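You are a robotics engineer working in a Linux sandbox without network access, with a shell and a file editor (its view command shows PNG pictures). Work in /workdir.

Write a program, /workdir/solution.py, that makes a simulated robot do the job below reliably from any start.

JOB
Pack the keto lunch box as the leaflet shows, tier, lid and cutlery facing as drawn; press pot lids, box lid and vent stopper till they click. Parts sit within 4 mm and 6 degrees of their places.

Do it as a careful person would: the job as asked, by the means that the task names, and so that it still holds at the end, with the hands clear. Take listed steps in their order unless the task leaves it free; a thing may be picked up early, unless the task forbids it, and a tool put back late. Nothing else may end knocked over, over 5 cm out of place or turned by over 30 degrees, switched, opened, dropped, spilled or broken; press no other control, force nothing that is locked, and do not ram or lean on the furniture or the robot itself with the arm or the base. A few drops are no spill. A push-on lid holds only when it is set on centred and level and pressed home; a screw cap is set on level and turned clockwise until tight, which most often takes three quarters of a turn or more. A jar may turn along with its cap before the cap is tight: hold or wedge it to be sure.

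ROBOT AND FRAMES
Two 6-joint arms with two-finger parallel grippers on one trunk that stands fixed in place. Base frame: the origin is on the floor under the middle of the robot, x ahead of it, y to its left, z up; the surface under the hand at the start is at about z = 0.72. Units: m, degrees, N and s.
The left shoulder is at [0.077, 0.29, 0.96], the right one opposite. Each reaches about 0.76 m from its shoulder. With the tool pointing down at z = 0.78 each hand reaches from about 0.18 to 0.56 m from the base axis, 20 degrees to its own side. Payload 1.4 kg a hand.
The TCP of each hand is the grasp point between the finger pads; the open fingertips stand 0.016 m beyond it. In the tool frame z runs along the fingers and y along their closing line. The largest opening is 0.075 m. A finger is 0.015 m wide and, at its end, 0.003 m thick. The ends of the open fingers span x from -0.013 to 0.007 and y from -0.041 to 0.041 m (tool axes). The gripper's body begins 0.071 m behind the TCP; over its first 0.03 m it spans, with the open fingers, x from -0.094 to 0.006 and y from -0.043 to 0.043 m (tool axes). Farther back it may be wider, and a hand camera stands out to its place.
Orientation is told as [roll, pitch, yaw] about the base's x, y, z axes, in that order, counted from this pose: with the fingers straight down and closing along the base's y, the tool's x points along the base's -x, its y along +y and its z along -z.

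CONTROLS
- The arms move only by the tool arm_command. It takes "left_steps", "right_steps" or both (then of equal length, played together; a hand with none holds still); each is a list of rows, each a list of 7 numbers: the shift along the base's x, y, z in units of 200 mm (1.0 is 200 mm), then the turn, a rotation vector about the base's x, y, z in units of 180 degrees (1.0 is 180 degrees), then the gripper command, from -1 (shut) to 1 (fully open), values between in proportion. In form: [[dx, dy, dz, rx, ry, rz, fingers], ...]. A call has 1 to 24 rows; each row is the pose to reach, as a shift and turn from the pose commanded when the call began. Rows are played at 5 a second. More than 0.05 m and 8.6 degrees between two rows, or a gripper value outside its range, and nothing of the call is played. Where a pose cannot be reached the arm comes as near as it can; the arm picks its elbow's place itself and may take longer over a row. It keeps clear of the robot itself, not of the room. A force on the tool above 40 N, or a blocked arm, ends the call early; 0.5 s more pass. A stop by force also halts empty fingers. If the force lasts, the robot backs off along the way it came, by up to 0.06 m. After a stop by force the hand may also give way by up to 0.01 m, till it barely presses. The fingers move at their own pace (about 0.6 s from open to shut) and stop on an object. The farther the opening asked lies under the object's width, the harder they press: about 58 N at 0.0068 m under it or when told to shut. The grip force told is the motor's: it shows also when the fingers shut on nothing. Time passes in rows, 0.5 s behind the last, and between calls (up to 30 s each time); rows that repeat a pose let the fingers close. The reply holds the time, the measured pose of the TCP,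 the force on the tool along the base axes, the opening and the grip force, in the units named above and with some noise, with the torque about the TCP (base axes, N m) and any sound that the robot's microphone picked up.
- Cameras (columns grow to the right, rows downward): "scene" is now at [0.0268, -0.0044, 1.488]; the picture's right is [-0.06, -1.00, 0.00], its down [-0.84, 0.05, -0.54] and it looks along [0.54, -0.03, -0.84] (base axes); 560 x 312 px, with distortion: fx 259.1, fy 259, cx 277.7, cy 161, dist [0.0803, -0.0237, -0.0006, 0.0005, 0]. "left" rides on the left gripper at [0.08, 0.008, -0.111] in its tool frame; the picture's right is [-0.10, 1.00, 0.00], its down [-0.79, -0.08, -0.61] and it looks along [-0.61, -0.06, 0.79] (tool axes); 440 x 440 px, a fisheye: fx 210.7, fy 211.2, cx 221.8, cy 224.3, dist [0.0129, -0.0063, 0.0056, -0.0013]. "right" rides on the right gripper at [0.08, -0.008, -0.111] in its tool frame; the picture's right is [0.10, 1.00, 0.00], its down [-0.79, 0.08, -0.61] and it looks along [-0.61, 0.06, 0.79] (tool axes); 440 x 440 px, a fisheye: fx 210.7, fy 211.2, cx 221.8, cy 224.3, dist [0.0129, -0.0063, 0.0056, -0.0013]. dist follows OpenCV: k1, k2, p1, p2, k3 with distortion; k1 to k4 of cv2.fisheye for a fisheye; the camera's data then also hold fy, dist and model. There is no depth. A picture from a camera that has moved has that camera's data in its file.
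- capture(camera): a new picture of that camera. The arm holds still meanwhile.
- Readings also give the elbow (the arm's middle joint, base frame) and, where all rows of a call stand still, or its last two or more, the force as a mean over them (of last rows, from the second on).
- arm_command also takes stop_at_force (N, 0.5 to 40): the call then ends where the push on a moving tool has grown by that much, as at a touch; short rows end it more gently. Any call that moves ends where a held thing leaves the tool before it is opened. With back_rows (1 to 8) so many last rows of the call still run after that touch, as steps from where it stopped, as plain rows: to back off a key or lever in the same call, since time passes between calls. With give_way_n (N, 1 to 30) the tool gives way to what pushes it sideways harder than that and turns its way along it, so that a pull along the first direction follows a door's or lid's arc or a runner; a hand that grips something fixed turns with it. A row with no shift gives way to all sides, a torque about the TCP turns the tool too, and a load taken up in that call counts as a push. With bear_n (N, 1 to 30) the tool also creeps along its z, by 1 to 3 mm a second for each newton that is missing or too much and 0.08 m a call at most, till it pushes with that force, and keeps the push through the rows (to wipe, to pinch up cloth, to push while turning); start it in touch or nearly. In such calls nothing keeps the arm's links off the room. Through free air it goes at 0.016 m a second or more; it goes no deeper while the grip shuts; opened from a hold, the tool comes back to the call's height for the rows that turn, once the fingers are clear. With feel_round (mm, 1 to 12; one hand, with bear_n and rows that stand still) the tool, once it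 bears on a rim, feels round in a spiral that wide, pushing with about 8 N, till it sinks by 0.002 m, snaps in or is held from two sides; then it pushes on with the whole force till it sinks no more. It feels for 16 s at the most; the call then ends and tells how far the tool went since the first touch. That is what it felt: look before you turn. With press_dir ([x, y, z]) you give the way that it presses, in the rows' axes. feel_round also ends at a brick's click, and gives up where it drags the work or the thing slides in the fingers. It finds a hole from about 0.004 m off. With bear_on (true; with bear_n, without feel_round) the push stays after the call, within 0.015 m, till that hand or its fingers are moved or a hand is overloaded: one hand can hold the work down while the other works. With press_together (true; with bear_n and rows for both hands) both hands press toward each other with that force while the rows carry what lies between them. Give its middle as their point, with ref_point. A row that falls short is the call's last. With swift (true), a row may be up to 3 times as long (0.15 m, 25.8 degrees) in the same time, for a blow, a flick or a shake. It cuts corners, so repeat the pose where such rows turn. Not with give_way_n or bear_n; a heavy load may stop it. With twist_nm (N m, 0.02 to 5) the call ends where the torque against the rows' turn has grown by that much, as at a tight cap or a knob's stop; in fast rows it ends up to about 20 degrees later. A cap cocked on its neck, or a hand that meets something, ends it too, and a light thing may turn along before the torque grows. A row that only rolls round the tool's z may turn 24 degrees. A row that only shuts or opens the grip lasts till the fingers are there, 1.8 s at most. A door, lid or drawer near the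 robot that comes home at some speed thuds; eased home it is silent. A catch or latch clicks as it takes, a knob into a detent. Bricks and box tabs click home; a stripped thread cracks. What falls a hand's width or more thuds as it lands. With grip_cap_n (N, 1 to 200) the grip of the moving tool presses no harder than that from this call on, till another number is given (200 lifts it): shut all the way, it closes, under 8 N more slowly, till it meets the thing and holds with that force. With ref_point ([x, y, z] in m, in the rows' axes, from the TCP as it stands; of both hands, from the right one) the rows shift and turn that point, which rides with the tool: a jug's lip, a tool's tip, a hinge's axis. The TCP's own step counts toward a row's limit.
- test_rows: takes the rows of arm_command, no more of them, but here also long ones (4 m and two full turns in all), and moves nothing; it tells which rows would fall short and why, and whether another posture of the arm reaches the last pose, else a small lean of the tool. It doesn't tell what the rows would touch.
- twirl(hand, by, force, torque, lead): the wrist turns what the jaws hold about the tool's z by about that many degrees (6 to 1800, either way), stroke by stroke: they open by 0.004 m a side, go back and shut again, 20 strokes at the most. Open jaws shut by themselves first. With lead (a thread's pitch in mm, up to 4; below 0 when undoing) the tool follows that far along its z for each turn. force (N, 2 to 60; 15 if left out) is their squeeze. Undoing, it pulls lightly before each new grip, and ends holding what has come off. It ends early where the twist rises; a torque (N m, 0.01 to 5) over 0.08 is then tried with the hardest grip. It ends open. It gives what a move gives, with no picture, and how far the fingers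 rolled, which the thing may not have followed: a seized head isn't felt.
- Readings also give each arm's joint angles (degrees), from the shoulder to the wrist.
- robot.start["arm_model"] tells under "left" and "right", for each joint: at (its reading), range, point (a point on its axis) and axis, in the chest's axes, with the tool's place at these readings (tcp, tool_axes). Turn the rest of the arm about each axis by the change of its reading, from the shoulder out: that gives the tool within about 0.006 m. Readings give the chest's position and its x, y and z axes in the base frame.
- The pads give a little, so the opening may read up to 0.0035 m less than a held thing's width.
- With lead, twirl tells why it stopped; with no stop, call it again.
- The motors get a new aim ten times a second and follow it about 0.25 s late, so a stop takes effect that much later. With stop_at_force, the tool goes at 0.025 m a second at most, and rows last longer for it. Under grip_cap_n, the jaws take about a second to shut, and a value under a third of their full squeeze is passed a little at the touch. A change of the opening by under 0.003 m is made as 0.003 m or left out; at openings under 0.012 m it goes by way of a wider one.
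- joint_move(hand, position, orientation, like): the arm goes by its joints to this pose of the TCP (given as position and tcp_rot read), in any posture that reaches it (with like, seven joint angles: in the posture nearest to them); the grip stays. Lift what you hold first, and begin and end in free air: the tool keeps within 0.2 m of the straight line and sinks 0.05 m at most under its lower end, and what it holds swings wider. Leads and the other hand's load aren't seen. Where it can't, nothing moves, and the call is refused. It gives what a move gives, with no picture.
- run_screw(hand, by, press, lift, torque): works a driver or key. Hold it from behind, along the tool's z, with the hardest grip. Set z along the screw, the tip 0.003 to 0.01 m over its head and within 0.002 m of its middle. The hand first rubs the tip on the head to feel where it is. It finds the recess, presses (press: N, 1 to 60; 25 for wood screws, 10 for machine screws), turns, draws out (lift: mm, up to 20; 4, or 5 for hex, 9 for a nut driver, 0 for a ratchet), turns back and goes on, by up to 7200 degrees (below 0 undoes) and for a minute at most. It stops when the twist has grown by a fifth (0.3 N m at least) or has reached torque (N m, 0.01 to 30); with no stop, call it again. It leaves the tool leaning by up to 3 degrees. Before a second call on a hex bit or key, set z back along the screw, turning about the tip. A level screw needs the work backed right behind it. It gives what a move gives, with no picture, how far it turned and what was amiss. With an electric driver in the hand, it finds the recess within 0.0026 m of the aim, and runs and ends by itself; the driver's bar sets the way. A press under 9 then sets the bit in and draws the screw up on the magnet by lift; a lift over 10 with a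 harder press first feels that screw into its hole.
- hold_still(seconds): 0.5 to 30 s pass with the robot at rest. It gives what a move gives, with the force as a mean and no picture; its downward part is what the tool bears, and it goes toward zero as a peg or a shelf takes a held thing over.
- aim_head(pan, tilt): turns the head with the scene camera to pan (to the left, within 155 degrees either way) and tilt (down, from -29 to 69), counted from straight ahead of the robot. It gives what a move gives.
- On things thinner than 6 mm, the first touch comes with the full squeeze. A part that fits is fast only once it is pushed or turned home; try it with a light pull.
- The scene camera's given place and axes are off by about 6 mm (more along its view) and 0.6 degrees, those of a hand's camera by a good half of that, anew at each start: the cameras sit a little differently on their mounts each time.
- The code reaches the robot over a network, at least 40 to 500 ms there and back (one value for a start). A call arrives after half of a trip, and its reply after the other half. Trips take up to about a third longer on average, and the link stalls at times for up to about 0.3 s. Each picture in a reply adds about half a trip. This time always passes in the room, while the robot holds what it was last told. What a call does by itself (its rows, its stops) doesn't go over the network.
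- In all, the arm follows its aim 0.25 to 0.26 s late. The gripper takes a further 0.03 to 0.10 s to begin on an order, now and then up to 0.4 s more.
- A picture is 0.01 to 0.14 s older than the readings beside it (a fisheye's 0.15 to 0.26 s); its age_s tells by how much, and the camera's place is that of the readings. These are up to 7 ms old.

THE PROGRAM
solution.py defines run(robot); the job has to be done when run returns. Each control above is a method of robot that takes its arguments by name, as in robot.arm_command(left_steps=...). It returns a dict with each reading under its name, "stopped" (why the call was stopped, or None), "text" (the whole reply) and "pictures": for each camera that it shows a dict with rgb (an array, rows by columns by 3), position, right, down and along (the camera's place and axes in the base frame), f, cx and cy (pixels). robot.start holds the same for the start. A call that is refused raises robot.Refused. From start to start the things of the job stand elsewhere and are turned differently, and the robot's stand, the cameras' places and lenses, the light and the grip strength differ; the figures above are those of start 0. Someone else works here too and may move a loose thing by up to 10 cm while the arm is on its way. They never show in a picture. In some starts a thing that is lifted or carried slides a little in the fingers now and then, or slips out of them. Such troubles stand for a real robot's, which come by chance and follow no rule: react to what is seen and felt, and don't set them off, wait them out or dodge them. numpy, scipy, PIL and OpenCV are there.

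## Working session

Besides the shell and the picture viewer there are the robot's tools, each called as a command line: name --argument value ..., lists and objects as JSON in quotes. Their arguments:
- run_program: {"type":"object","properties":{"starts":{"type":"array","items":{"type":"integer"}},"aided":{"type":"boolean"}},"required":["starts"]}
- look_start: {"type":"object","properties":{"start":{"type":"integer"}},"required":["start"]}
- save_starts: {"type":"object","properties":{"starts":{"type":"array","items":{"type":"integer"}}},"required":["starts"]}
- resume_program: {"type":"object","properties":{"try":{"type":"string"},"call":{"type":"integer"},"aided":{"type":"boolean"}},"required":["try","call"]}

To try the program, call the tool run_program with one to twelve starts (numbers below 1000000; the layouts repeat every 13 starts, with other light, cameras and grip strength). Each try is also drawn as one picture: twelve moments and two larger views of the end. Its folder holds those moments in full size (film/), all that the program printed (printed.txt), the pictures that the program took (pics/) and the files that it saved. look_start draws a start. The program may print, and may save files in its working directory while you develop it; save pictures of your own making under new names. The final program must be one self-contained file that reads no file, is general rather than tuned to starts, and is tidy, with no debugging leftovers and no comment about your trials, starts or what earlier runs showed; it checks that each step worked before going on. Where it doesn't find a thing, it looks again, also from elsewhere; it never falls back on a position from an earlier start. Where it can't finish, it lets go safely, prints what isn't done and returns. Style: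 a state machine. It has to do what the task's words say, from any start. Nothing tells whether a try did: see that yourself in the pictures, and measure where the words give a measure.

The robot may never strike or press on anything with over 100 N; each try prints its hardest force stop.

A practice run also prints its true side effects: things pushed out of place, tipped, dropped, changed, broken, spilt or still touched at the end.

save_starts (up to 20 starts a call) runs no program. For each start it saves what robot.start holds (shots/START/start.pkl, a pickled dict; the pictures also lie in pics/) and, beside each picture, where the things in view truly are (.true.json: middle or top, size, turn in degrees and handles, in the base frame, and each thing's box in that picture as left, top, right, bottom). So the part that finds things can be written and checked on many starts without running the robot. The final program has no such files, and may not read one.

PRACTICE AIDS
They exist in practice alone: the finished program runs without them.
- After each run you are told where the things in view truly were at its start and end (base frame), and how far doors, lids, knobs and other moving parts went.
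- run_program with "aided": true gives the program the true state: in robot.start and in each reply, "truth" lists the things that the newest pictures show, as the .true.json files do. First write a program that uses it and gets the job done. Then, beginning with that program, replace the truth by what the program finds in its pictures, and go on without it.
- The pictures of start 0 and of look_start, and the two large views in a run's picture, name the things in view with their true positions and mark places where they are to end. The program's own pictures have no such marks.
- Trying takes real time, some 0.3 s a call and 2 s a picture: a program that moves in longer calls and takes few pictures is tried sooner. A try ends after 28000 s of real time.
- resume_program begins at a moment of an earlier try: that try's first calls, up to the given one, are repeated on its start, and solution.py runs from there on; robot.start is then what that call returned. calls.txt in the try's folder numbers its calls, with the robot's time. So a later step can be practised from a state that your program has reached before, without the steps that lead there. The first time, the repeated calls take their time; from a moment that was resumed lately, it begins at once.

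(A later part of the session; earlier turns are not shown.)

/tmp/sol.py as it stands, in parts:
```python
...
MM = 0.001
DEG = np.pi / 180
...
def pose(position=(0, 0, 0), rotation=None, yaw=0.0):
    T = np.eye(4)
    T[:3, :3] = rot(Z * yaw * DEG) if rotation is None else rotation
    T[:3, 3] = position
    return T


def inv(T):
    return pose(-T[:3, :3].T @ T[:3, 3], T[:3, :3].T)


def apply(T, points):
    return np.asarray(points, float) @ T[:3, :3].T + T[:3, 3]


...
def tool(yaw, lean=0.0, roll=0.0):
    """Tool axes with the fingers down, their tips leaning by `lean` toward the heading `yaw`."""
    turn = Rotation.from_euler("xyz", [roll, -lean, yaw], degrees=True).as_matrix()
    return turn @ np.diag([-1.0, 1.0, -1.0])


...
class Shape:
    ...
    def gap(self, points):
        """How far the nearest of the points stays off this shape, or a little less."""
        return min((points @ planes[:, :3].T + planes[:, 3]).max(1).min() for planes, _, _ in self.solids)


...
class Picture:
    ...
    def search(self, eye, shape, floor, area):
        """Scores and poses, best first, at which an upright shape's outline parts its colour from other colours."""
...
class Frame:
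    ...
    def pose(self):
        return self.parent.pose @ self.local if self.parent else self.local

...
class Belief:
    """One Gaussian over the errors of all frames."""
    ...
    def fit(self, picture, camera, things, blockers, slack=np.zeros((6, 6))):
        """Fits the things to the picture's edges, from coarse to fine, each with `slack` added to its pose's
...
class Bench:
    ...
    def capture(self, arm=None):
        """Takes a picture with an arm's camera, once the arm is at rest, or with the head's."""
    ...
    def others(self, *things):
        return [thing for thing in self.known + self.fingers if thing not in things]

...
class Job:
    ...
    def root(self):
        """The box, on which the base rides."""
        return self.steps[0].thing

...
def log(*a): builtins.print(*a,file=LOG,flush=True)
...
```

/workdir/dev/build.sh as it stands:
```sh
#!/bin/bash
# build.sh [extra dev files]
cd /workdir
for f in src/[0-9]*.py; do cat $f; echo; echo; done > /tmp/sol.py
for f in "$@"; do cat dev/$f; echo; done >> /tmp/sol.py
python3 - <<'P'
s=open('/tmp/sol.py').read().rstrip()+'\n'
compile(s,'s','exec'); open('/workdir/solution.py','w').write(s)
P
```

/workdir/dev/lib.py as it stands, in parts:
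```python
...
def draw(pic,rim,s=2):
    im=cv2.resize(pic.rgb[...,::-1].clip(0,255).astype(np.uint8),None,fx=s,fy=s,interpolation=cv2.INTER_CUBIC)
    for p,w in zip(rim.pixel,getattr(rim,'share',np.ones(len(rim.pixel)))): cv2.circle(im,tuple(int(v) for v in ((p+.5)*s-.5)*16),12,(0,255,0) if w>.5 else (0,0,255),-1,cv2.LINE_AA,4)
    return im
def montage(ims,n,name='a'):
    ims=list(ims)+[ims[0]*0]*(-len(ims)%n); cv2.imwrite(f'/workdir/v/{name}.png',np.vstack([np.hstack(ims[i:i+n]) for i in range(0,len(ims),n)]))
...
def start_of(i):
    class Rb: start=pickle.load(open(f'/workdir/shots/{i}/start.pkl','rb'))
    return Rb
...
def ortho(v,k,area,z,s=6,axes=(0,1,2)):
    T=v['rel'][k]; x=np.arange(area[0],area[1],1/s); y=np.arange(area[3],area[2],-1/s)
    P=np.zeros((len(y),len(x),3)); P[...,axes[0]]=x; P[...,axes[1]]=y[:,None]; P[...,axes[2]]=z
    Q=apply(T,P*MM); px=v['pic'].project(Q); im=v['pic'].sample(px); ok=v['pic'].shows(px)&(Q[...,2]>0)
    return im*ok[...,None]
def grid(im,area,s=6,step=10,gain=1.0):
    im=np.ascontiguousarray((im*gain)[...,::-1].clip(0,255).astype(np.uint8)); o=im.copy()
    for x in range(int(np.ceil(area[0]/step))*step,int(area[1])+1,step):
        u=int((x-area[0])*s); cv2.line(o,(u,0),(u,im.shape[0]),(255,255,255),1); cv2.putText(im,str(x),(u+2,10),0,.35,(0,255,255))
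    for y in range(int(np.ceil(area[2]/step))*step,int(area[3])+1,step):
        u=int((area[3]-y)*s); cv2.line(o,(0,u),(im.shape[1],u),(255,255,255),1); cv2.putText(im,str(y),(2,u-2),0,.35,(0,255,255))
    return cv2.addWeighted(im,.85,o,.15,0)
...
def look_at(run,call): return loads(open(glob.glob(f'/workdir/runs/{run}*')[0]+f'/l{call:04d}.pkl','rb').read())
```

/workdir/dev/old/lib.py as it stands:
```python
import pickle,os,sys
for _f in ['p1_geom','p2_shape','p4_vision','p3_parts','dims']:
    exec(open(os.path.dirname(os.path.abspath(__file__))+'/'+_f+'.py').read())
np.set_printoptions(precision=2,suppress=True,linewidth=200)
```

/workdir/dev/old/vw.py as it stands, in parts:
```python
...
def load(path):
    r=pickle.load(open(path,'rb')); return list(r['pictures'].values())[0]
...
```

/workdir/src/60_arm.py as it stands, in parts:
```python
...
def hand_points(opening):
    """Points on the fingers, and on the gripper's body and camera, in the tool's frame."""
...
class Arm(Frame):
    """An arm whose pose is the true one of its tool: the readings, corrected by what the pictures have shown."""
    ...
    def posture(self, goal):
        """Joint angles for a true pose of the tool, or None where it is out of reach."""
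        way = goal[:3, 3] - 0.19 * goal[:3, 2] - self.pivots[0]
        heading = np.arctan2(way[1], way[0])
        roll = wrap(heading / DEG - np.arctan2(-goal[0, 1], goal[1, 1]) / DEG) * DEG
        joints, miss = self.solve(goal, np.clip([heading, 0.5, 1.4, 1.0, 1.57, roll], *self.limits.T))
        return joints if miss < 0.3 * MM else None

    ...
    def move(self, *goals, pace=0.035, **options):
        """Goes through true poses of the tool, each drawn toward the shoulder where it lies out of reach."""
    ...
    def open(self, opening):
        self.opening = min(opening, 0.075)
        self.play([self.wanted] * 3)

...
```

```bash
cd /workdir; cat > dev/lg.sh <<'E'
#!/bin/bash
# lg.sh RUN fromcall tocall [g]
f=$(ls -d /workdir/runs/$1*|head -1)/log.txt
python3 - "$f" $2 $3 $4 <<'P'
import sys,re
n=0
for l in open(sys.argv[1]):
    m=re.search(r'#(\d+)',l); n=int(m.group(1)) if m else n
    if not int(sys.argv[2])<=n<=int(sys.argv[3]): continue
    if len(sys.argv)<5 and ('glide' in l or "'grip_cap_n'" in l and "[]" in l): continue
    if re.match(r'    [a-z ]+ True',l): continue
    l=re.sub(r' real=\d+','',l); l=re.sub(r'\[ +','[',l); l=re.sub(r' +',' ',l); l=re.sub(r'-?0\. ','0 ',l); l=re.sub(r'-?0\.\]','0]',l); l=l.replace(' ]',']').replace('d[0 0 0][0 0 0]','d0')
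    print(l.rstrip()[:260])
P
E
chmod +x dev/lg.sh; dev/lg.sh 018_start0 40 150
```

```text
 look #42 cam[1.8 0.9 0.2] | ice pack 91 0.90 d[-0.3 0.5 -0.1][0 0 -0.1] | err[2.9 -2.3 -0.6] tilt 0.1/0
pick 2 ice pack #42 t=126
 look #44 cam[0.3 0.9 -0.9] | ice pack 91 0.81 d[0 0.2 0][-0.1 0 0] | err[2.9 -2. -0.6] tilt 0.1/0
 look #47 cam[0.3 -0.3 -0.2] | err[2.7 -1.7 -0.7] tilt 0.4/0
carry 2 ice pack #48 t=145
 look #50 cam[1. 0.4 -0.2] | ice pack 65 0.83 d[0 0.1 0.1][0.1 0 0] | err[2.2 -0.4 0.2] tilt 2.2/2 | off[17.4 -133.1 80.7][1.6 1.6 -90.1] Fz -3.1 w 49.3
 look #52 cam[0.5 1. -0.5] | box 112 0.74 d[0.1 0.2 0.3][0 -0.1 -0.1] | ice pack 65 0.87 d[0 0 0.1][0 0 0] | err[3.8 -0.3 -1.] tilt 9.4/9 | off[-1.4 2.2 91.][0.6 9.6 -0.4] Fz -1.4 w 49.3
align 2 ice pack #53 t=158
 look #55 cam[-0.1 0.5 -0.4] | box 70 0.64 d[0.1 0 0.1][0 -0.3 -0.1] | ice pack 66 0.72 d0 | err[3.8 -0.9 -1.] tilt 10.7/10 | off[-1.5 0.7 13.6][-0.1 10.6 -0.1] Fz -0.2 w 49.3
lower 2 ice pack #55 t=164
 look #58 cam[-0.3 -0.1 -0.3] | box 65 0.64 d[0 0 0][0 -0.1 0] | ice pack 66 0.72 d0 | err[3.3 -1.2 -1.] tilt 11.0/10 | off[-1.9 -1.8 9.4][-0.5 10.9 0.2] Fz 4.1 w 49.3
align 2 ice pack #59 t=181
 look #62 cam[0.2 0.1 -0.1] | box 69 0.64 d[0 0 0][0 -0.1 0] | ice pack 66 0.72 d0 | err[2.5 -1. -2.1] tilt 11.1/10 | off[-1.7 0.1 12.3][0.1 10.9 0.2] Fz -1.4 w 49.3
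lower 2 ice pack #62 t=192
 look #65 cam[-0.4 0 -0.5] | box 64 0.66 d[-0.1 0 0][0 0 0] | ice pack 66 0.72 d0 | err[3.3 -1.3 -1.4] tilt 11.8/11 | off[-3.3 -1.7 10][-0.5 11.6 -0.4] Fz 3.7 w 49.3
align 2 ice pack #66 t=209
 look #69 cam[0.3 0.8 -0.7] | box 69 0.63 d[0.1 0 0][0 0 0] | ice pack 66 0.73 d0 | err[1.9 -0.6 1.2] tilt 11.1/11 | off[-2.4 -0.3 13.5][0 10.8 0.2] Fz -1.7 w 49.3
lower 2 ice pack #69 t=220
 look #72 cam[-0.4 -0.2 -0.6] | box 67 0.66 d[-0.1 0 0][0 0 0] | ice pack 66 0.71 d0 | err[2.4 0.1 1.6] tilt 11.7/11 | off[-1.9 -0.8 9.9][-0.2 11.4 -0.4] Fz 3.2 w 49.3
align 2 ice pack #73 t=238
 look #76 cam[0.4 0.9 -0.7] | box 69 0.64 d0 | ice pack 66 0.70 d0 | err[2.2 -0.3 1.5] tilt 11.3/11 | off[-1.2 0.4 12.7][0.2 10.9 0.2] Fz -1.7 w 49.3
 look #80 cam[0 0.3 -0.1] | box 69 0.64 d0 | ice pack 65 0.66 d0 | err[2.4 -0.8 1.2] tilt 11.2/11 | off[-2.7 1.2 13.4][0.3 10.8 0.1] Fz 0.3 w 49.3
lower 2 ice pack #80 t=265
 look #83 cam[-0.3 -0.3 -0.1] | box 64 0.67 d[-0.1 0 0][0 0 0] | ice pack 66 0.72 d0 | err[2.1 -0.8 1.8] tilt 12.0/12 | off[-3.8 -1.6 10][-0.5 11.6 -0.3] Fz 3.1 w 49.3
release 2 ice pack #83 t=277
check 2 ice pack #87 t=286
 look #88 cam[0.4 0.7 -0.2] | box 114 0.75 d[0 0.1 0.1][0 0.1 0] | ice pack 91 0.70 d[-0.3 -0.8 -0.3][-0.5 0.1 -0.1] | err[1.6 -1.1 -3.3] tilt 0.6/6 | off[-3.4 -2. -0.3][-0.5 0.1 -0.7] Fz -1.8 w 57.3
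 truth [0.336, -0.461, 0.736] [0.724, 0.747] 90.0 6
next_step 7 ice pack #88 t=286
plan 7 cheese #88 t=286
 grasp right lean 32 yaw 12 -> -18 [637.5 -319.4 746.5] [367.8 -457.5 760.5]
approach 7 cheese #88 t=286
 look #90 cam[1. -1.5 0.2] | cheese 52 0.81 d0 | err[4. -0.7 -1.5] tilt 0.0/0
pick 7 cheese #90 t=296
 look #92 cam[0.6 0.9 -0.3] | cheese 37 0.78 d[-0.1 0 0][0 0 0] | err[3.9 -0.7 -1.5] tilt 0.0/0
 look #97 cam[0.5 -1.7 -0.1] | err[4.2 -0.8 -1.2] tilt 0.2/0
carry 7 cheese #98 t=322
 look #101 cam[0.8 -0.1 0.6] | cheese 36 0.81 d[-0.1 0 0][0 0 0] | err[3.8 -0.3 -0.8] tilt 2.8/3 | off[152.7 251.2 61.][-0.3 2.7 30.1] Fz -2.7 w 43.1
 look #103 cam[-0.2 1. -0.7] | box 75 0.84 d[-0.1 0.2 0][0.1 0 0] | cheese 37 0.78 d0 | err[2.7 -0.6 -2.3] tilt 1.3/1 | off[-2.5 6.2 70.2][0.2 1.5 0.9] Fz -0.9 w 43.1
align 7 cheese #105 t=340
 look #109 cam[-0.1 0.5 -0.2] | box 76 0.57 d[0 0 -0.1][0 0.1 0] | cheese 37 0.71 d0 | err[2.9 -1.5 -3.1] tilt 0.4/0 | off[-2. 0.1 5.5][-0.1 0.4 -0.1] Fz -2.7 w 43.1
 look #111 cam[0.5 0.1 0.1] | box 73 0.56 d0 | cheese 37 0.71 d0 | err[2.9 -1.2 -2.4] tilt 0.2/0 | off[0.1 0.5 7.2][0.1 0.1 0] Fz -0.3 w 43.1
lower 7 cheese #111 t=362
 look #113 cam[0.5 1.6 -0.2] | box 49 0.68 d[0 -0.1 0][0 0 0] | cheese 37 0.70 d0 | err[2.7 -0.5 -3.2] tilt 1.2/1 | off[4.1 1.2 3.5][-0.3 -1. 0] Fz 4.3 w 43.1
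align 7 cheese #114 t=374
 look #116 cam[0.5 0.7 -0.2] | box 73 0.56 d0 | cheese 37 0.68 d0 | err[2.7 -0.9 -2.5] tilt 0.3/0 | off[0.3 -0.2 6.3][-0.1 0.2 0.1] Fz -0.1 w 43.1
lower 7 cheese #116 t=379
 look #118 cam[0 0.7 -0.4] | box 48 0.73 d0 | cheese 37 0.68 d0 | err[2.7 0.1 -3.3] tilt 1.2/1 | off[4.9 0 3.5][-0.3 -1. -0.3] Fz 4.4 w 43.1
align 7 cheese #119 t=391
 look #121 cam[0.3 1. 0] | box 71 0.55 d0 | cheese 37 0.69 d0 | err[2.1 -0.6 -2.3] tilt 0.2/0 | off[0.5 0.2 6.5][0 0 -0.2] Fz -2.8 w 43.1
lower 7 cheese #121 t=397
 look #123 cam[0.2 0.4 0.1] | box 68 0.54 d0 | cheese 36 0.71 d0 | err[1.7 0.3 -2.4] tilt 0.8/1 | off[1.6 -0.5 3.5][-0.5 -0.4 -0.4] Fz 6.2 w 43.1
align 7 cheese #124 t=409
 look #126 cam[-0.5 0.1 -0.5] | box 73 0.56 d0 | cheese 37 0.72 d0 | err[1.8 0 -2.9] tilt 0.3/0 | off[-0.1 0.5 7.][-0.2 0.1 0.1] Fz -1.4 w 43.1
lower 7 cheese #126 t=414
 look #128 cam[0.4 -0.1 0.2] | box 68 0.51 d0 | cheese 37 0.71 d0 | err[2.5 -0.1 -3.2] tilt 0.5/1 | off[1.9 0.5 3.7][-0.2 -0.3 -0.4] Fz 6.3 w 43.1
release 7 cheese #128 t=420
check 7 cheese #132 t=429
 look #133 cam[0.2 0.7 0] | box 94 0.70 d[0 0.1 0.1][0 -0.1 0] | cheese 39 0.64 d[1.9 -1.1 1.1][0 -0.2 0] | err[3.2 -0.9 -3.5] tilt 0.3/7 | off[3.8 -1.6 1.1][0 -0.1 -0.5] Fz -2.8 w 51.1
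 truth [0.371, -0.461, 0.754] [0.741, 0.767] -120.0 7
next_step 8 cheese #133 t=429
plan 8 cheese #133 t=429
 grasp right lean 32 yaw 12 -> -78 [637.5 -243.2 746.3] [309.3 43.5 738.5]
next_step 8 cheese #133 t=429
seek 8 cheese #133 t=429
 look #135 cam
 look #137 cam[-0.3 0.5 -0.1]
next_step 8 cheese #137 t=447
plan 8 cheese #137 t=447
 grasp right lean 32 yaw 12 -> -78 [637. -242.7 745.4] [309.3 43.5 738.5]
next_step 8 cheese #137 t=447
seek 8 cheese #137 t=447
 look #139 cam
 look #141 cam[-0.2 0.2 0]
next_step 8 cheese #141 t=466
plan 8 cheese #141 t=466
 grasp right lean 32 yaw 12 -> -78 [639.2 -243.5 743.6] [309.3 43.5 738.5]
next_step 8 cheese #141 t=466
seek 8 cheese #141 t=466
 look #143 cam
 look #145 cam[-0.3 1. 0]
next_step 8 cheese #145 t=483
finish 8 cheese #145 t=483
```

```bash
cd /workdir && dev/lg.sh 018_start2 100 170; dev/lg.sh 018_start5 38 60
```

```text
carry 9 pot lid #100 t=316
 look #102 cam[0.3 -0.1 -0.6] | pot lid 44 0.83 d0 | off[88.4 -267. 46.5][1.1 1. -53.8] Fz -2.0 w 47.9
 look #104 cam[0.3 0 -0.1] | box 67 0.90 d[0.1 0 0.1][0 0 0] | pot lid 44 0.85 d[-0.1 0 0.1][0 0 0] | off[1.7 -1.6 59.4][0.1 0 -0.6] Fz -0.9 w 47.9
align 9 pot lid #105 t=328
 look #107 cam[0.3 -0.3 0.1] | box 66 0.86 d0 | pot lid 44 0.80 d0 | off[0.7 -0.6 10.5][0.1 -0.1 0] Fz 0.2 w 47.9
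lower 9 pot lid #107 t=334
 look #109 cam[0.5 0 0.2] | box 64 0.86 d0 | pot lid 43 0.77 d[-0.6 0.2 0.1][0.9 4.9 0] | off[-0.5 -0.2 1.][1.2 4.8 -0.4] Fz 5.1 w 47.9
press 9 pot lid #109 t=340
 look #112 cam[0.2 0.3 0.2] | box 61 0.86 d0 | pot lid 36 0.77 d[-1.3 0.3 0.6][0.2 1.7 0] | off[2.4 -1.3 0.3][1.5 4.9 -0.5] Fz 10.4 w 47.9
 #113 {} ['heard: snap'] w 0.0477 g 22.4 F [-7.6, -2.2, 16.7]
 look #115 cam[-0.2 -0.2 -0.2] | box 56 0.77 d[0 0 -0.1][0 0 0] | pot lid 23 0.75 d0 | off[4.4 -2.8 -4.3][2. 3.7 -0.9] Fz 21.5 w 47.9
 look #118 cam[-0.2 -0.2 0.8] | box 48 0.67 d[-0.1 0 -0.1][0 0 0] | pot lid 0 0.00 d0 | off[9.4 -4.1 -9.1][2. 1.7 -1.2] Fz 29.7 w 47.9
release 9 pot lid #118 t=374
check 9 pot lid #122 t=383
 look #123 cam[0 -0.1 -0.2] | box 80 0.86 d[-1.7 4.3 0.3][-0.1 -0.3 -0.9] | pot lid 39 0.85 d[-5.2 2.5 -2.9][0.4 0.3 0] | off[6. -1.9 -2.9][0.4 0.3 -1.3] Fz -3.1 w 55.9
next_step 10 pot lid #123 t=383
plan 10 pot lid #123 t=383
 grasp right lean 36 yaw -12 -> 89 [646.8 -461.8 743.9] [308. -296.6 776.5]
approach 10 pot lid #123 t=383
 look #125 cam[0.9 0.6 0.1] | pot lid 58 0.85 d[-0.2 0.1 0.1][0 0 0]
pick 10 pot lid #125 t=393
 look #127 cam[0.7 0 -0.2] | pot lid 58 0.69 d[-0.3 0.1 0.1][0 -0.1 0]
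 look #131 cam[0.3 -0.7 -0.3]
carry 10 pot lid #132 t=418
 look #134 cam[0.2 -0.1 -0.1] | pot lid 47 0.82 d[-2.5 0.5 -2.][-0.5 -2.2 0] | off[-226.4 -296. 40.2][-0.9 -1.2 -100.8] Fz -1.9 w 47.7
 look #136 cam[0.6 -0.4 0] | box 70 0.90 d[-0.3 0.4 0.2][0.2 0.2 -0.2] | pot lid 47 0.89 d[-0.1 0 0.1][0 0 0] | off[-2.4 -2.4 56.4][0.3 0 -0.3] Fz -2.2 w 47.7
align 10 pot lid #137 t=431
 look #139 cam[0.4 0.6 -0.1] | box 66 0.70 d[0 0.1 0][0 0 0] | pot lid 47 0.81 d0 | off[1.2 -0.5 9.9][-0.1 0 0.1] Fz -0.5 w 47.7
 look #141 cam[0.5 0.9 0.2] | box 65 0.71 d0 | pot lid 47 0.82 d0 | off[0.2 -0.1 10][0.1 0 -0.2] Fz -0.4 w 47.7
lower 10 pot lid #141 t=442
 look #143 cam[-0.2 0.5 -0.3] | box 61 0.69 d[0 0.1 -0.1][0 0 0] | pot lid 47 0.77 d0 | off[1.7 -0.9 3.7][0.2 -0.6 -0.3] Fz 5.7 w 47.7
press 10 pot lid #143 t=448
 look #146 cam[0 0.5 0] | box 61 0.71 d[0 0.1 -0.1][0 0 0] | pot lid 42 0.80 d[-0.7 0.2 0.6][2.4 11. 0] | off[1.6 -1. 1.8][2.7 9.4 -1.] Fz 12.4 w 47.7
 look #148 cam[0.2 0.5 0.1] | box 61 0.70 d[-0.1 0.1 -0.1][0 0 0] | pot lid 41 0.79 d[-0.5 0.1 0.9][0.8 3.9 0] | off[2.2 -1.4 1.4][3.8 12.4 -1.4] Fz 20.7 w 47.7
 look #152 cam[0.6 0.3 0.5] | box 52 0.68 d[-0.1 0 -0.1][0 0 0] | pot lid 0 0.00 d0 | off[5.8 -3.1 -10][4.2 10.4 -2.4] Fz 29.1 w 47.9
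release 10 pot lid #152 t=483
check 10 pot lid #156 t=492
 look #157 cam[0.2 0.2 -0.3] | box 79 0.91 d[-0.3 0.1 0.1][0 0 0] | pot lid 39 0.85 d[-3.7 0.7 0.4][4.7 8.9 0] | off[3.7 -2.4 0.4][4.8 8.8 -2.3] Fz -1.9 w 55.9
next_step 21 pot lid #157 t=492
finish 21 pot lid #157 t=492
 look #38 cam[-0.1 0.4 -0.3] | box 159 0.81 d[-0.7 -0.1 0.8][-0.3 0 0] | off[-0.5 -0.9 0.8][-0.3 0 0.1] Fz -2.6 w 15.7
next_step 13 box #38 t=137
plan 13 tier #38 t=137
 grasp left lean 24 yaw 4 -> -90 [586.8 132.9 759.9] [233.6 42.2 751.9]
approach 13 tier #39 t=143
 look #41 cam[-0.3 -1.1 -0.6] | tier 285 0.86 d[0 -0.1 0][0 0 0] | err[4.3 0.2 -0.6] tilt 0.1/0
pick 13 tier #41 t=148
 look #43 cam[-0.5 -1.1 -0.3] | tier 273 0.86 d0 | err[4.3 0.2 -0.5] tilt 0.1/0
 look #46 cam[-0.3 -0.1 0.4] | err[4. 0.3 -0.1] tilt 0.1/0
carry 13 tier #47 t=170
 look #49 cam[-0.1 -0.5 -0.1] | tier 237 0.81 d0 | err[3.8 0.4 1.2] tilt 3.6/4 | off[-171.6 259.3 77.9][-2.3 3.4 94.5] Fz -3.7 w 2.5
 #51 {} ["left hand out of reach, approached as far as the arm can: row 23 (row 23: the arm would meet the robot's body; short by 0.005 m and 2.0 degrees)"] w 0.0026 g 53.9 F [17.4, -0.2, 8.4]
recover 13 tier #51 t=184
finish 13 tier #51 t=184
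 #52 {} ["left hand out of reach, approached as far as the arm can: row 1 (row 1: the arm would meet the robot's body; short by 0.016 m and 1.0 degrees)"] w 0.0026 g 53.8 F [17.6, -1.4, 8.9]
```

```bash
cd /workdir && dev/lg.sh 018_start0 55 60 g; cat > dev/zoom.py <<'E'
from lib import *
# zoom.py RUN calls... : raw picture, brightened
run=sys.argv[1]; ims=[]
for c in sys.argv[2:]:
    J,state,truth=look_at(run,int(c)); im=J.bench.picture.rgb[:330]
    im=255*(im/255*1.2).clip(0,1)**.7
    im=cv2.resize(im[...,::-1].astype(np.uint8),None,fx=2,fy=2,interpolation=cv2.INTER_CUBIC); cv2.putText(im,f'{c} {state}',(5,20),0,.7,(255,255,255)); ims.append(im)
montage(ims,2)
E
cd dev; python3 zoom.py 018_start0 52 55 58 88
```

```text
 look #55 cam[-0.1 0.5 -0.4] | box 70 0.64 d[0.1 0 0.1][0 -0.3 -0.1] | ice pack 66 0.72 d0 | err[3.8 -0.9 -1.] tilt 10.7/10 | off[-1.5 0.7 13.6][-0.1 10.6 -0.1] Fz -0.2 w 49.3
lower 2 ice pack #55 t=164
 glide #56 miss [-1. 0.8 -8.2][-0.4 0.3 -0.3] bias [1. -1.3 0.8][-0.3 0 0.2] F [-0.4, 1.2, 5.2]
 glide #57 miss [-1.9 3.7 -7.1][0 0.6 -0.2] bias [1. -1.3 0.8][-0.3 0 0.2] F [-3.0, -1.4, 4.1]
 look #58 cam[-0.3 -0.1 -0.3] | box 65 0.64 d[0 0 0][0 -0.1 0] | ice pack 66 0.72 d0 | err[3.3 -1.2 -1.] tilt 11.0/10 | off[-1.9 -1.8 9.4][-0.5 10.9 0.2] Fz 4.1 w 49.3
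 glide #59 miss [2.2 -1.3 4.][-0.3 -0.5 0.1] bias [1. -1.3 0.8][-0.3 0 0.2] F [-1.9, 0.8, -0.6]
align 2 ice pack #59 t=181
 glide #60 miss [1.6 -1.1 2.4][-0.4 -0.4 -0.1] bias [1. -1.3 0.8][-0.3 0 0.2] F [2.8, -0.6, -2.3]
```

View /workdir/v/a.png

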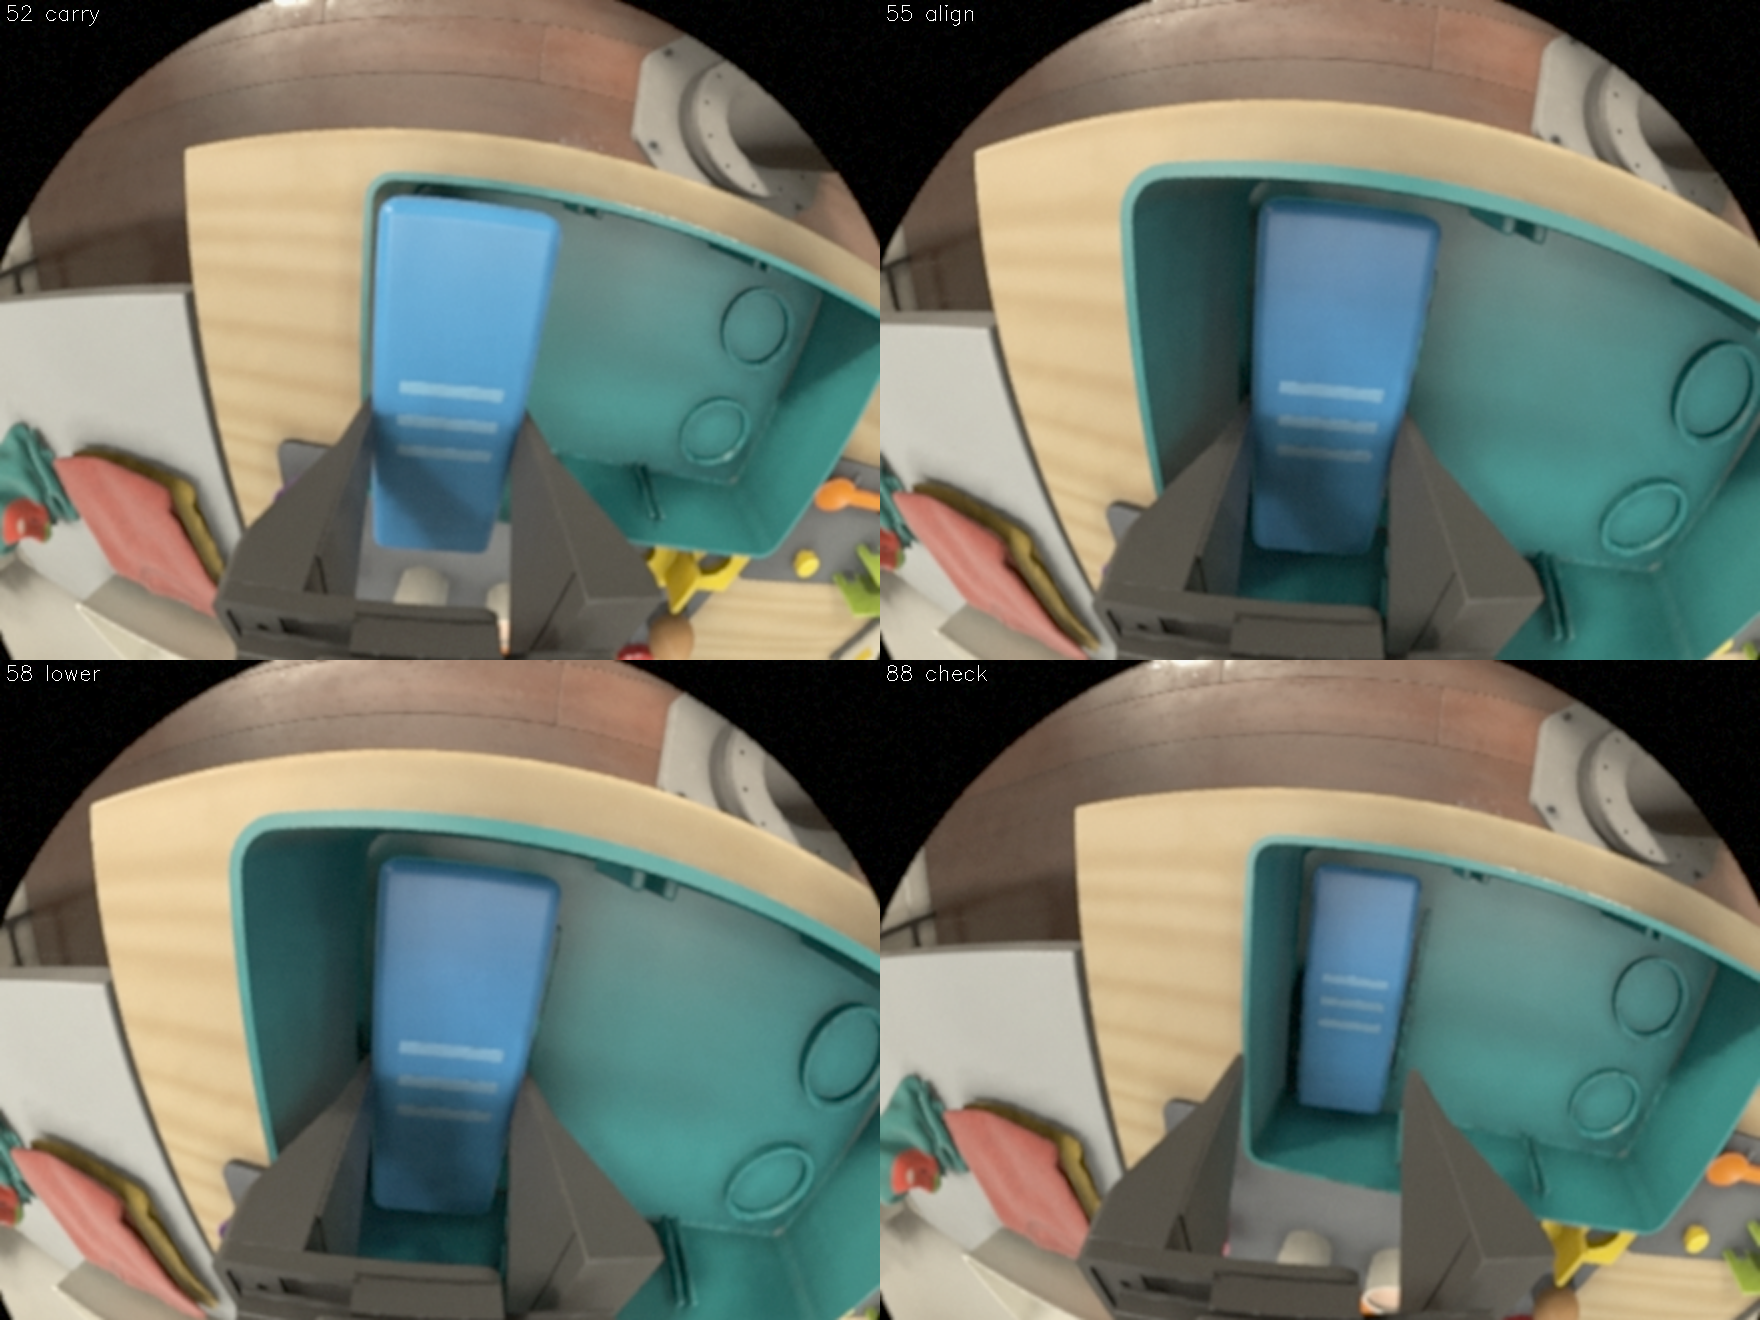

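```bash
cd /workdir/dev && cat > t13.py <<'E'
from lib import *
for run,calls in (('018_start0',(55,58,65,72,83,88)),('014_start0',(60,62,67))):
  for c in calls:
    J,state,truth=look_at(run,c); t=[u for u in truth if u['name']=='ice pack'][0]; box=J.root.pose
    f,b=hand_points(J.arm.width); P=apply(inv(box)@J.arm.pose,np.vstack([f,b]))*1e3
    C=apply(inv(box)@J.thing.pose,J.thing.shape.corners)*1e3
    print(c,t['centre'],t['foot_top_z'],t['tilt'],t['size'],'box z',round(box[2,3],4),'low hand',P[P[:,2].argmin()],'low pack',C[C[:,2].argmin()],'gap',J.root.shape.gap(P*MM)*1e3,J.arm.reply['right_ft_torque'],J.arm.reply['right_force'])
E
python3 t13.py
```

```text
55 [0.331, -0.458, 0.747] [0.734, 0.761] 10 [0.05, 0.135, 0.018] box z 0.7199 low hand [54.8  10.25 18.26] low pack [ 57.55 -63.92  13.38] gap 8.317997865678828 [0.03, 0.01, 0.01] [-2.2, 0.6, -0.2]
58 [0.334, -0.458, 0.743] [0.73, 0.757] 10 [0.05, 0.135, 0.018] box z 0.72 low hand [54.37 -1.17 13.68] low pack [ 57.68 -61.29   8.35] gap 6.161810545622245 [0.38, -0.55, 0.09] [-3.0, -1.4, 4.1]
65 [0.334, -0.459, 0.744] [0.73, 0.759] 11 [0.05, 0.135, 0.018] box z 0.72 low hand [55.78 -0.83 13.77] low pack [ 58.49 -60.97   8.43] gap 5.482651086686399 [0.3, -0.47, 0.0] [-4.1, 0.0, 3.7]
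72 [0.334, -0.459, 0.741] [0.725, 0.758] 11 [0.05, 0.135, 0.018] box z 0.72 low hand [54.01 -1.61 13.72] low pack [ 56.78 -61.78   8.65] gap 6.024438898705658 [0.24, -0.23, 0.07] [-0.3, 0.2, 3.2]
83 [0.335, -0.46, 0.741] [0.724, 0.758] 12 [0.05, 0.135, 0.018] box z 0.7199 low hand [55.92 -1.08 13.78] low pack [ 58.8  -61.22   8.43] gap 5.8147161401312095 [0.21, -0.38, 0.01] [-3.3, -0.4, 3.1]
88 [0.336, -0.461, 0.736] [0.724, 0.747] 6 [0.05, 0.135, 0.018] box z 0.7199 low hand [52.96  7.23 89.03] low pack [58.79 65.06  4.  ] gap 30.54486480308026 [-0.02, -0.06, 0.02] [-1.3, 0.5, -1.8]
60 [0.31, -0.446, 0.747] [0.732, 0.761] 11 [0.05, 0.135, 0.018] box z 0.7201 low hand [52.16  9.23 12.6 ] low pack [54.47 63.73 12.09] gap 7.214834193873934 [0.04, -0.26, 0.06] [-2.9, 0.9, 0.7]
62 [0.311, -0.446, 0.745] [0.73, 0.76] 10 [0.05, 0.135, 0.018] box z 0.7202 low hand [51.61 -2.74 10.6 ] low pack [ 54.35 -61.43   9.52] gap 5.88665603195003 [0.65, -0.92, 0.18] [-5.8, -0.7, 9.7]
67 [0.311, -0.447, 0.736] [0.724, 0.747] 6 [0.05, 0.135, 0.018] box z 0.7202 low hand [47.91  4.54 91.53] low pack [55.51 67.59  2.5 ] gap 31.149498355017887 [-0.02, -0.06, 0.03] [-1.9, 0.3, -1.9]
```

```bash
cd /workdir/dev && cat > t14.py <<'E'
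from lib import *
ims=[]
for c in (55,65,69,83):
    J,state,truth=look_at('018_start0',c); b=J.bench; t=J.thing
    for k in (0,.4,1,3):
        f=b.belief.fit(b.picture,b.camera,[t],b.others(t),k*k*t.freedom); print(c,k,round(t.support,1),round(t.match,2),f.change[:3]*1e3,f.change[3:]/DEG)
    f=b.belief.fit(b.picture,b.camera,[t],b.others(t)); f.rim.share=f.share
    b.picture.rgb=255*(b.picture.rgb/255*1.3).clip(0,1)**.7
    ims.append(draw(b.picture,f.rim,4)[300:1200,600:1200])
montage(ims,4)
E
python3 t14.py
```

```text
55 0 51.0 0.72 [0.   0.44 0.18] [-0.25 -0.05 -0.04]
55 0.4 51.1 0.72 [0.   0.54 0.14] [-0.51 -0.07 -0.05]
55 1 51.1 0.72 [0.01 0.55 0.14] [-0.56 -0.11 -0.06]
55 3 47.7 0.73 [ 1.19 -0.36 -3.87] [-4.39 -0.11 -1.05]
65 0 51.2 0.72 [-0.06  0.39  0.04] [-0.32 -0.03 -0.02]
65 0.4 50.6 0.72 [-0.05  0.43 -0.08] [-0.69 -0.05 -0.02]
65 1 51.5 0.72 [-0.05  0.44 -0.11] [-0.76 -0.07 -0.03]
65 3 37.7 0.73 [ 0.02  1.17 -0.17] [-0.75 -0.25 -0.01]
69 0 47.5 0.73 [-0.16  0.14 -1.39] [-0.9   0.02  0.03]
69 0.4 51.0 0.74 [-0.1  -0.02 -2.75] [-2.67 -0.02 -0.02]
69 1 51.2 0.74 [-0.07 -0.07 -3.12] [-3.06 -0.05 -0.05]
69 3 38.8 0.75 [-0.21  2.61 -2.81] [-4.57 -0.06 -0.24]
83 0 47.9 0.72 [-0.15  0.13 -1.33] [-0.91  0.01  0.04]
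83 0.4 50.1 0.73 [-0.06 -0.01 -2.48] [-2.45 -0.02 -0.03]
83 1 50.3 0.73 [-0.03 -0.05 -2.84] [-2.83 -0.05 -0.05]
83 3 49.6 0.73 [ 0.02 -0.06 -2.92] [-2.92 -0.23 -0.04]
```

View /workdir/v/a.png

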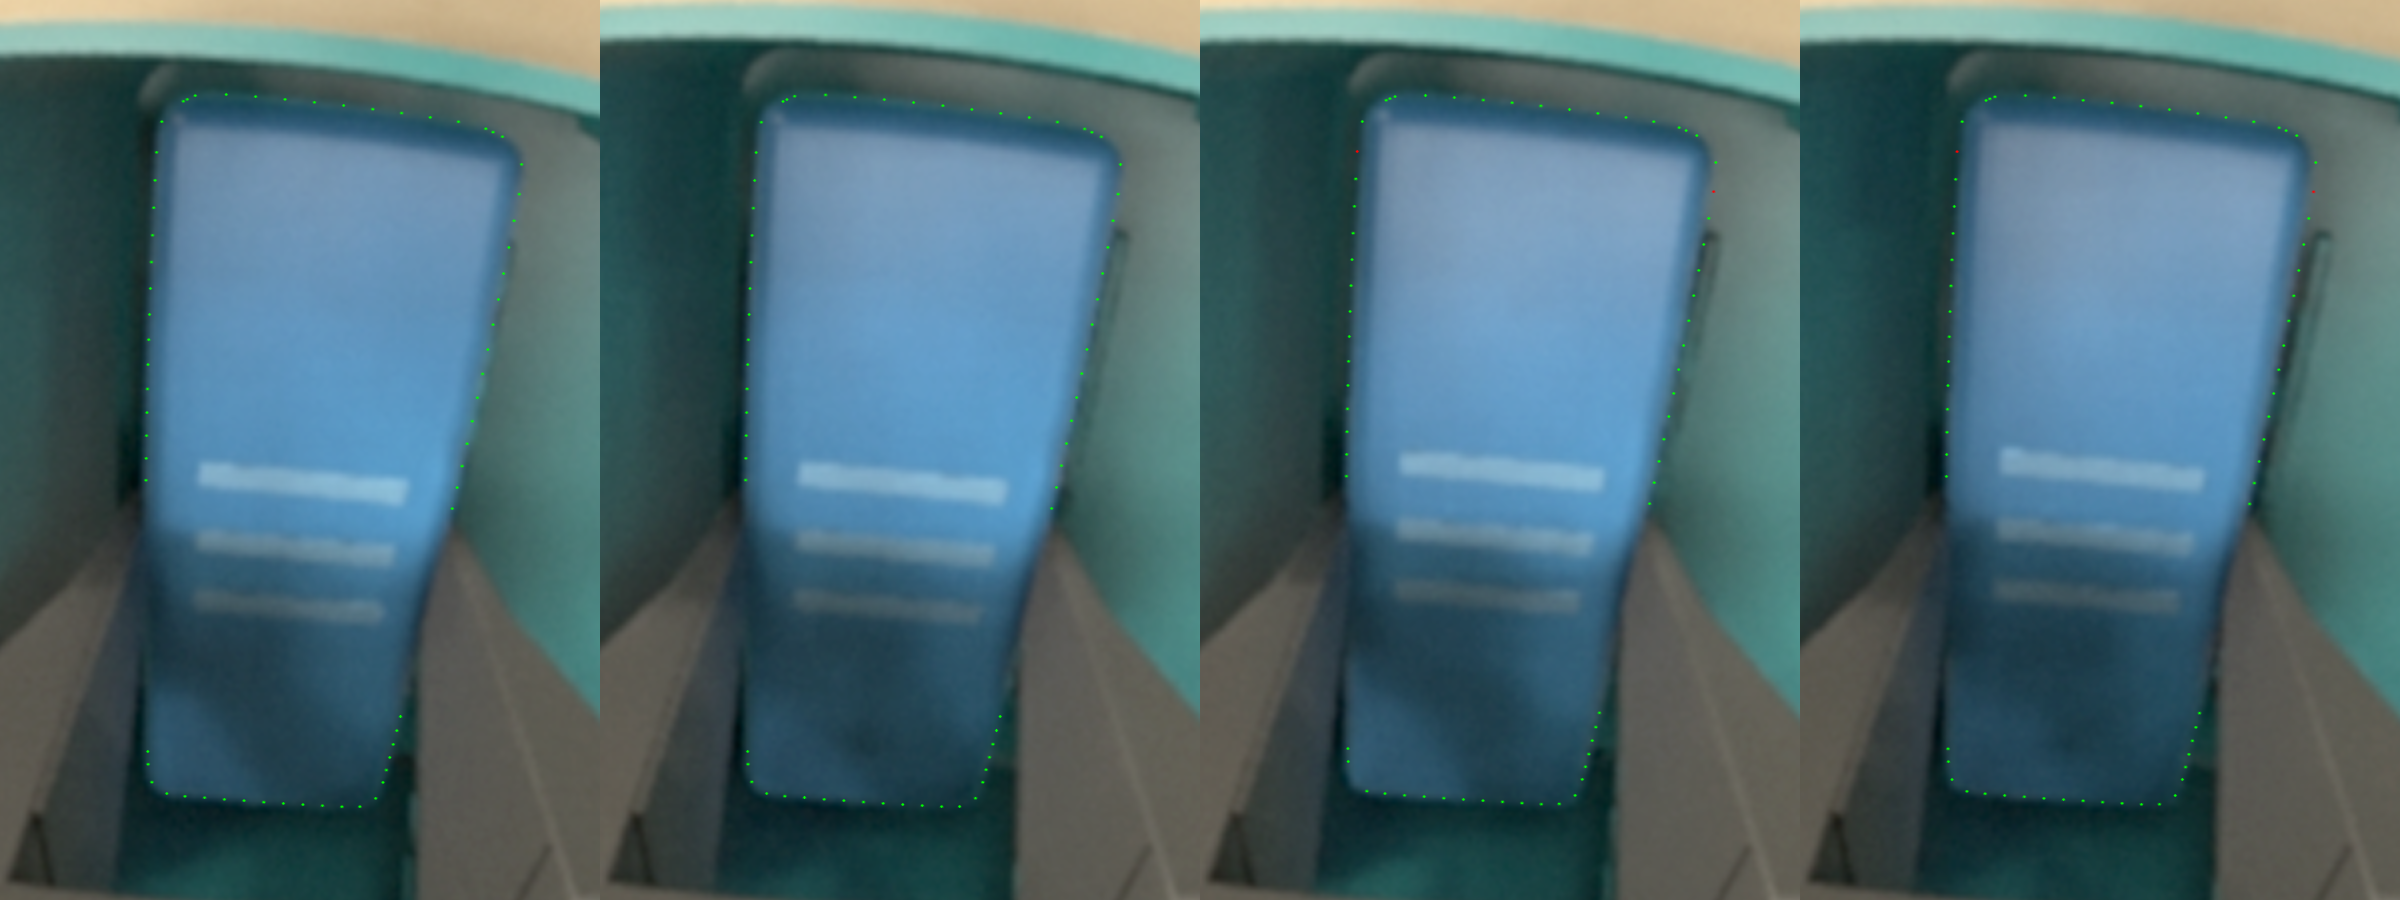

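```bash
cd /workdir && cat > dev/ex_side.py <<'E'
import pickle
def run(robot):
    B=Belief(); R=Arm(B,robot,'right'); L=Arm(B,robot,'left'); out=[]
    R.opening=.05; R.move(pose([.42,-.13,.93],tool(0)))
    def snap():
        robot.hold_still(seconds=.5); p=robot.capture(camera='left')['pictures']['left']; out.append((p,R.pose,R.width))
    L.move(pose([.45,.04,.98],tool(-90,35))); snap()
    L.move(pose([.45,.03,1.0],tool(-90,70))); snap()
    R.move(pose([.42,-.13,.93],tool(45))); snap()
    R.move(pose([.42,-.13,.93],tool(-80))); snap()
    R.move(pose([.42,-.13,.95],tool(0))); L.move(pose([.45,.03,.96],tool(-90,80))); snap()
    pickle.dump(out,open('side.pkl','wb'))
E
dev/build.sh ex_side.py; cd dev; python3 - <<'E'
from lib import *
for run,c in (('018_start0',58),('018_start0',65),('018_start0',83),('014_start0',62)):
    J,state,truth=look_at(run,c); T=inv(J.arm.pose)@J.root.pose
    P=apply(T,[[x*MM,.0749,.0705] for x in (20,28,35,45)])*1e3; print(c,P.round(1).tolist())
s=start_of(0); B=Belief(); L=Arm(B,s,'left')
for T in (pose([.45,.04,.98],tool(-90,35)),pose([.45,.03,1.0],tool(-90,70)),pose([.45,.03,.96],tool(-90,80))): print(L.posture(T))
E
```

```text
58 [[-69.4, 49.9, -45.9], [-69.4, 42.1, -44.4], [-69.4, 35.2, -43.1], [-69.4, 25.4, -41.1]]
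65 [[-68.7, 51.5, -46.5], [-68.8, 43.6, -44.9], [-68.8, 36.8, -43.5], [-68.9, 27.0, -41.5]]
83 [[-69.1, 51.4, -46.5], [-69.1, 43.6, -44.9], [-69.1, 36.7, -43.5], [-69.2, 26.9, -41.5]]
62 [[-71.9, 45.7, -47.7], [-71.6, 37.8, -46.3], [-71.4, 30.9, -45.1], [-71.1, 21.1, -43.4]]
[ 0.48  0.59  1.1   1.15  1.04 -1.01]
[ 0.32  0.37  1.65  0.41  0.47 -0.8 ]
[ 0.28  0.42  1.93 -0.22  0.33 -0.54]
```

run_program --starts '[1]' --aided true

```text
start 1: the program ran to its end; ended at 39 s after 19 calls; force stops 0; side effects: none; picture: runs/019_start1/film.png
truly, at the start (base frame, m): upper tier middle [0.566, 0.215, 0.752], turned -9.0 degrees; dip pot middle [0.56, -0.394, 0.748], turned -90.0 degrees; hard boiled egg middle [0.56, -0.242, 0.758], turned -90.0 degrees; hard boiled egg middle [0.56, -0.318, 0.758], turned -90.0 degrees; dip pot middle [0.56, -0.47, 0.748], turned -90.0 degrees; waxed cheese round middle [0.637, -0.242, 0.737], turned -90.0 degrees; waxed cheese round middle [0.637, -0.318, 0.737], turned -90.0 degrees; almond cup middle [0.475, -0.56, 0.742], turned -90.0 degrees; lunch fork middle [0.388, 0.028, 0.739], turned -90.0 degrees; lunch spoon middle [0.388, -0.128, 0.739], turned -90.0 degrees; divider middle [0.446, 0.002, 0.758], turned -90.0 degrees; divider middle [0.486, 0.002, 0.758], turned -90.0 degrees; ice pack middle [0.475, -0.442, 0.737], turned 0.0 degrees; egg cradle middle [0.474, -0.28, 0.752], turned 0.0 degrees; olive cup middle [0.555, -0.56, 0.742], turned -90.0 degrees; blueberry cup middle [0.635, -0.56, 0.742], turned -90.0 degrees
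truly, at the end (base frame, m): upper tier middle [0.566, 0.215, 0.752], turned -9.0 degrees; dip pot middle [0.56, -0.394, 0.748], turned -90.0 degrees; hard boiled egg middle [0.56, -0.242, 0.758], turned -90.0 degrees; hard boiled egg middle [0.56, -0.318, 0.758], turned -90.0 degrees; dip pot middle [0.56, -0.47, 0.748], turned -90.0 degrees; waxed cheese round middle [0.637, -0.318, 0.737], turned -90.0 degrees; almond cup middle [0.475, -0.56, 0.742], turned -90.0 degrees; lunch fork middle [0.388, 0.028, 0.739], turned -90.0 degrees; lunch spoon middle [0.388, -0.128, 0.739], turned -90.0 degrees; divider middle [0.446, 0.002, 0.758], turned -90.0 degrees; divider middle [0.486, 0.002, 0.758], turned -90.0 degrees; ice pack middle [0.475, -0.442, 0.737], turned 0.0 degrees; egg cradle middle [0.474, -0.28, 0.752], turned 0.0 degrees; olive cup middle [0.555, -0.56, 0.742], turned -90.0 degrees; blueberry cup middle [0.635, -0.56, 0.742], turned -90.0 degrees; lunch box lid middle [0.595, 0.401, 0.743], turned -9.0 degrees
```

```bash
cd /workdir/dev && cat > t15.py <<'E'
from lib import *
S=pickle.load(open(glob.glob('/workdir/runs/019*/side.pkl')[0],'rb')); ims=[]
for k in (1,4):
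    p,T,w=S[k]; pic=Picture(p); pic.rgb=255*(pic.rgb/255*1.6).clip(0,1)**.6
    v=dict(pic=pic,rel=[inv(pic.camera)@T]); area=(-120,130,-170,30)
    for y in (28,):
        im=grid(ortho(v,0,area,y,4,(0,2,1)),area,4,10); ims.append(im[::-1] if 0 else im)
montage(ims,2)
E
python3 t15.py
```

```text
(no output)
```

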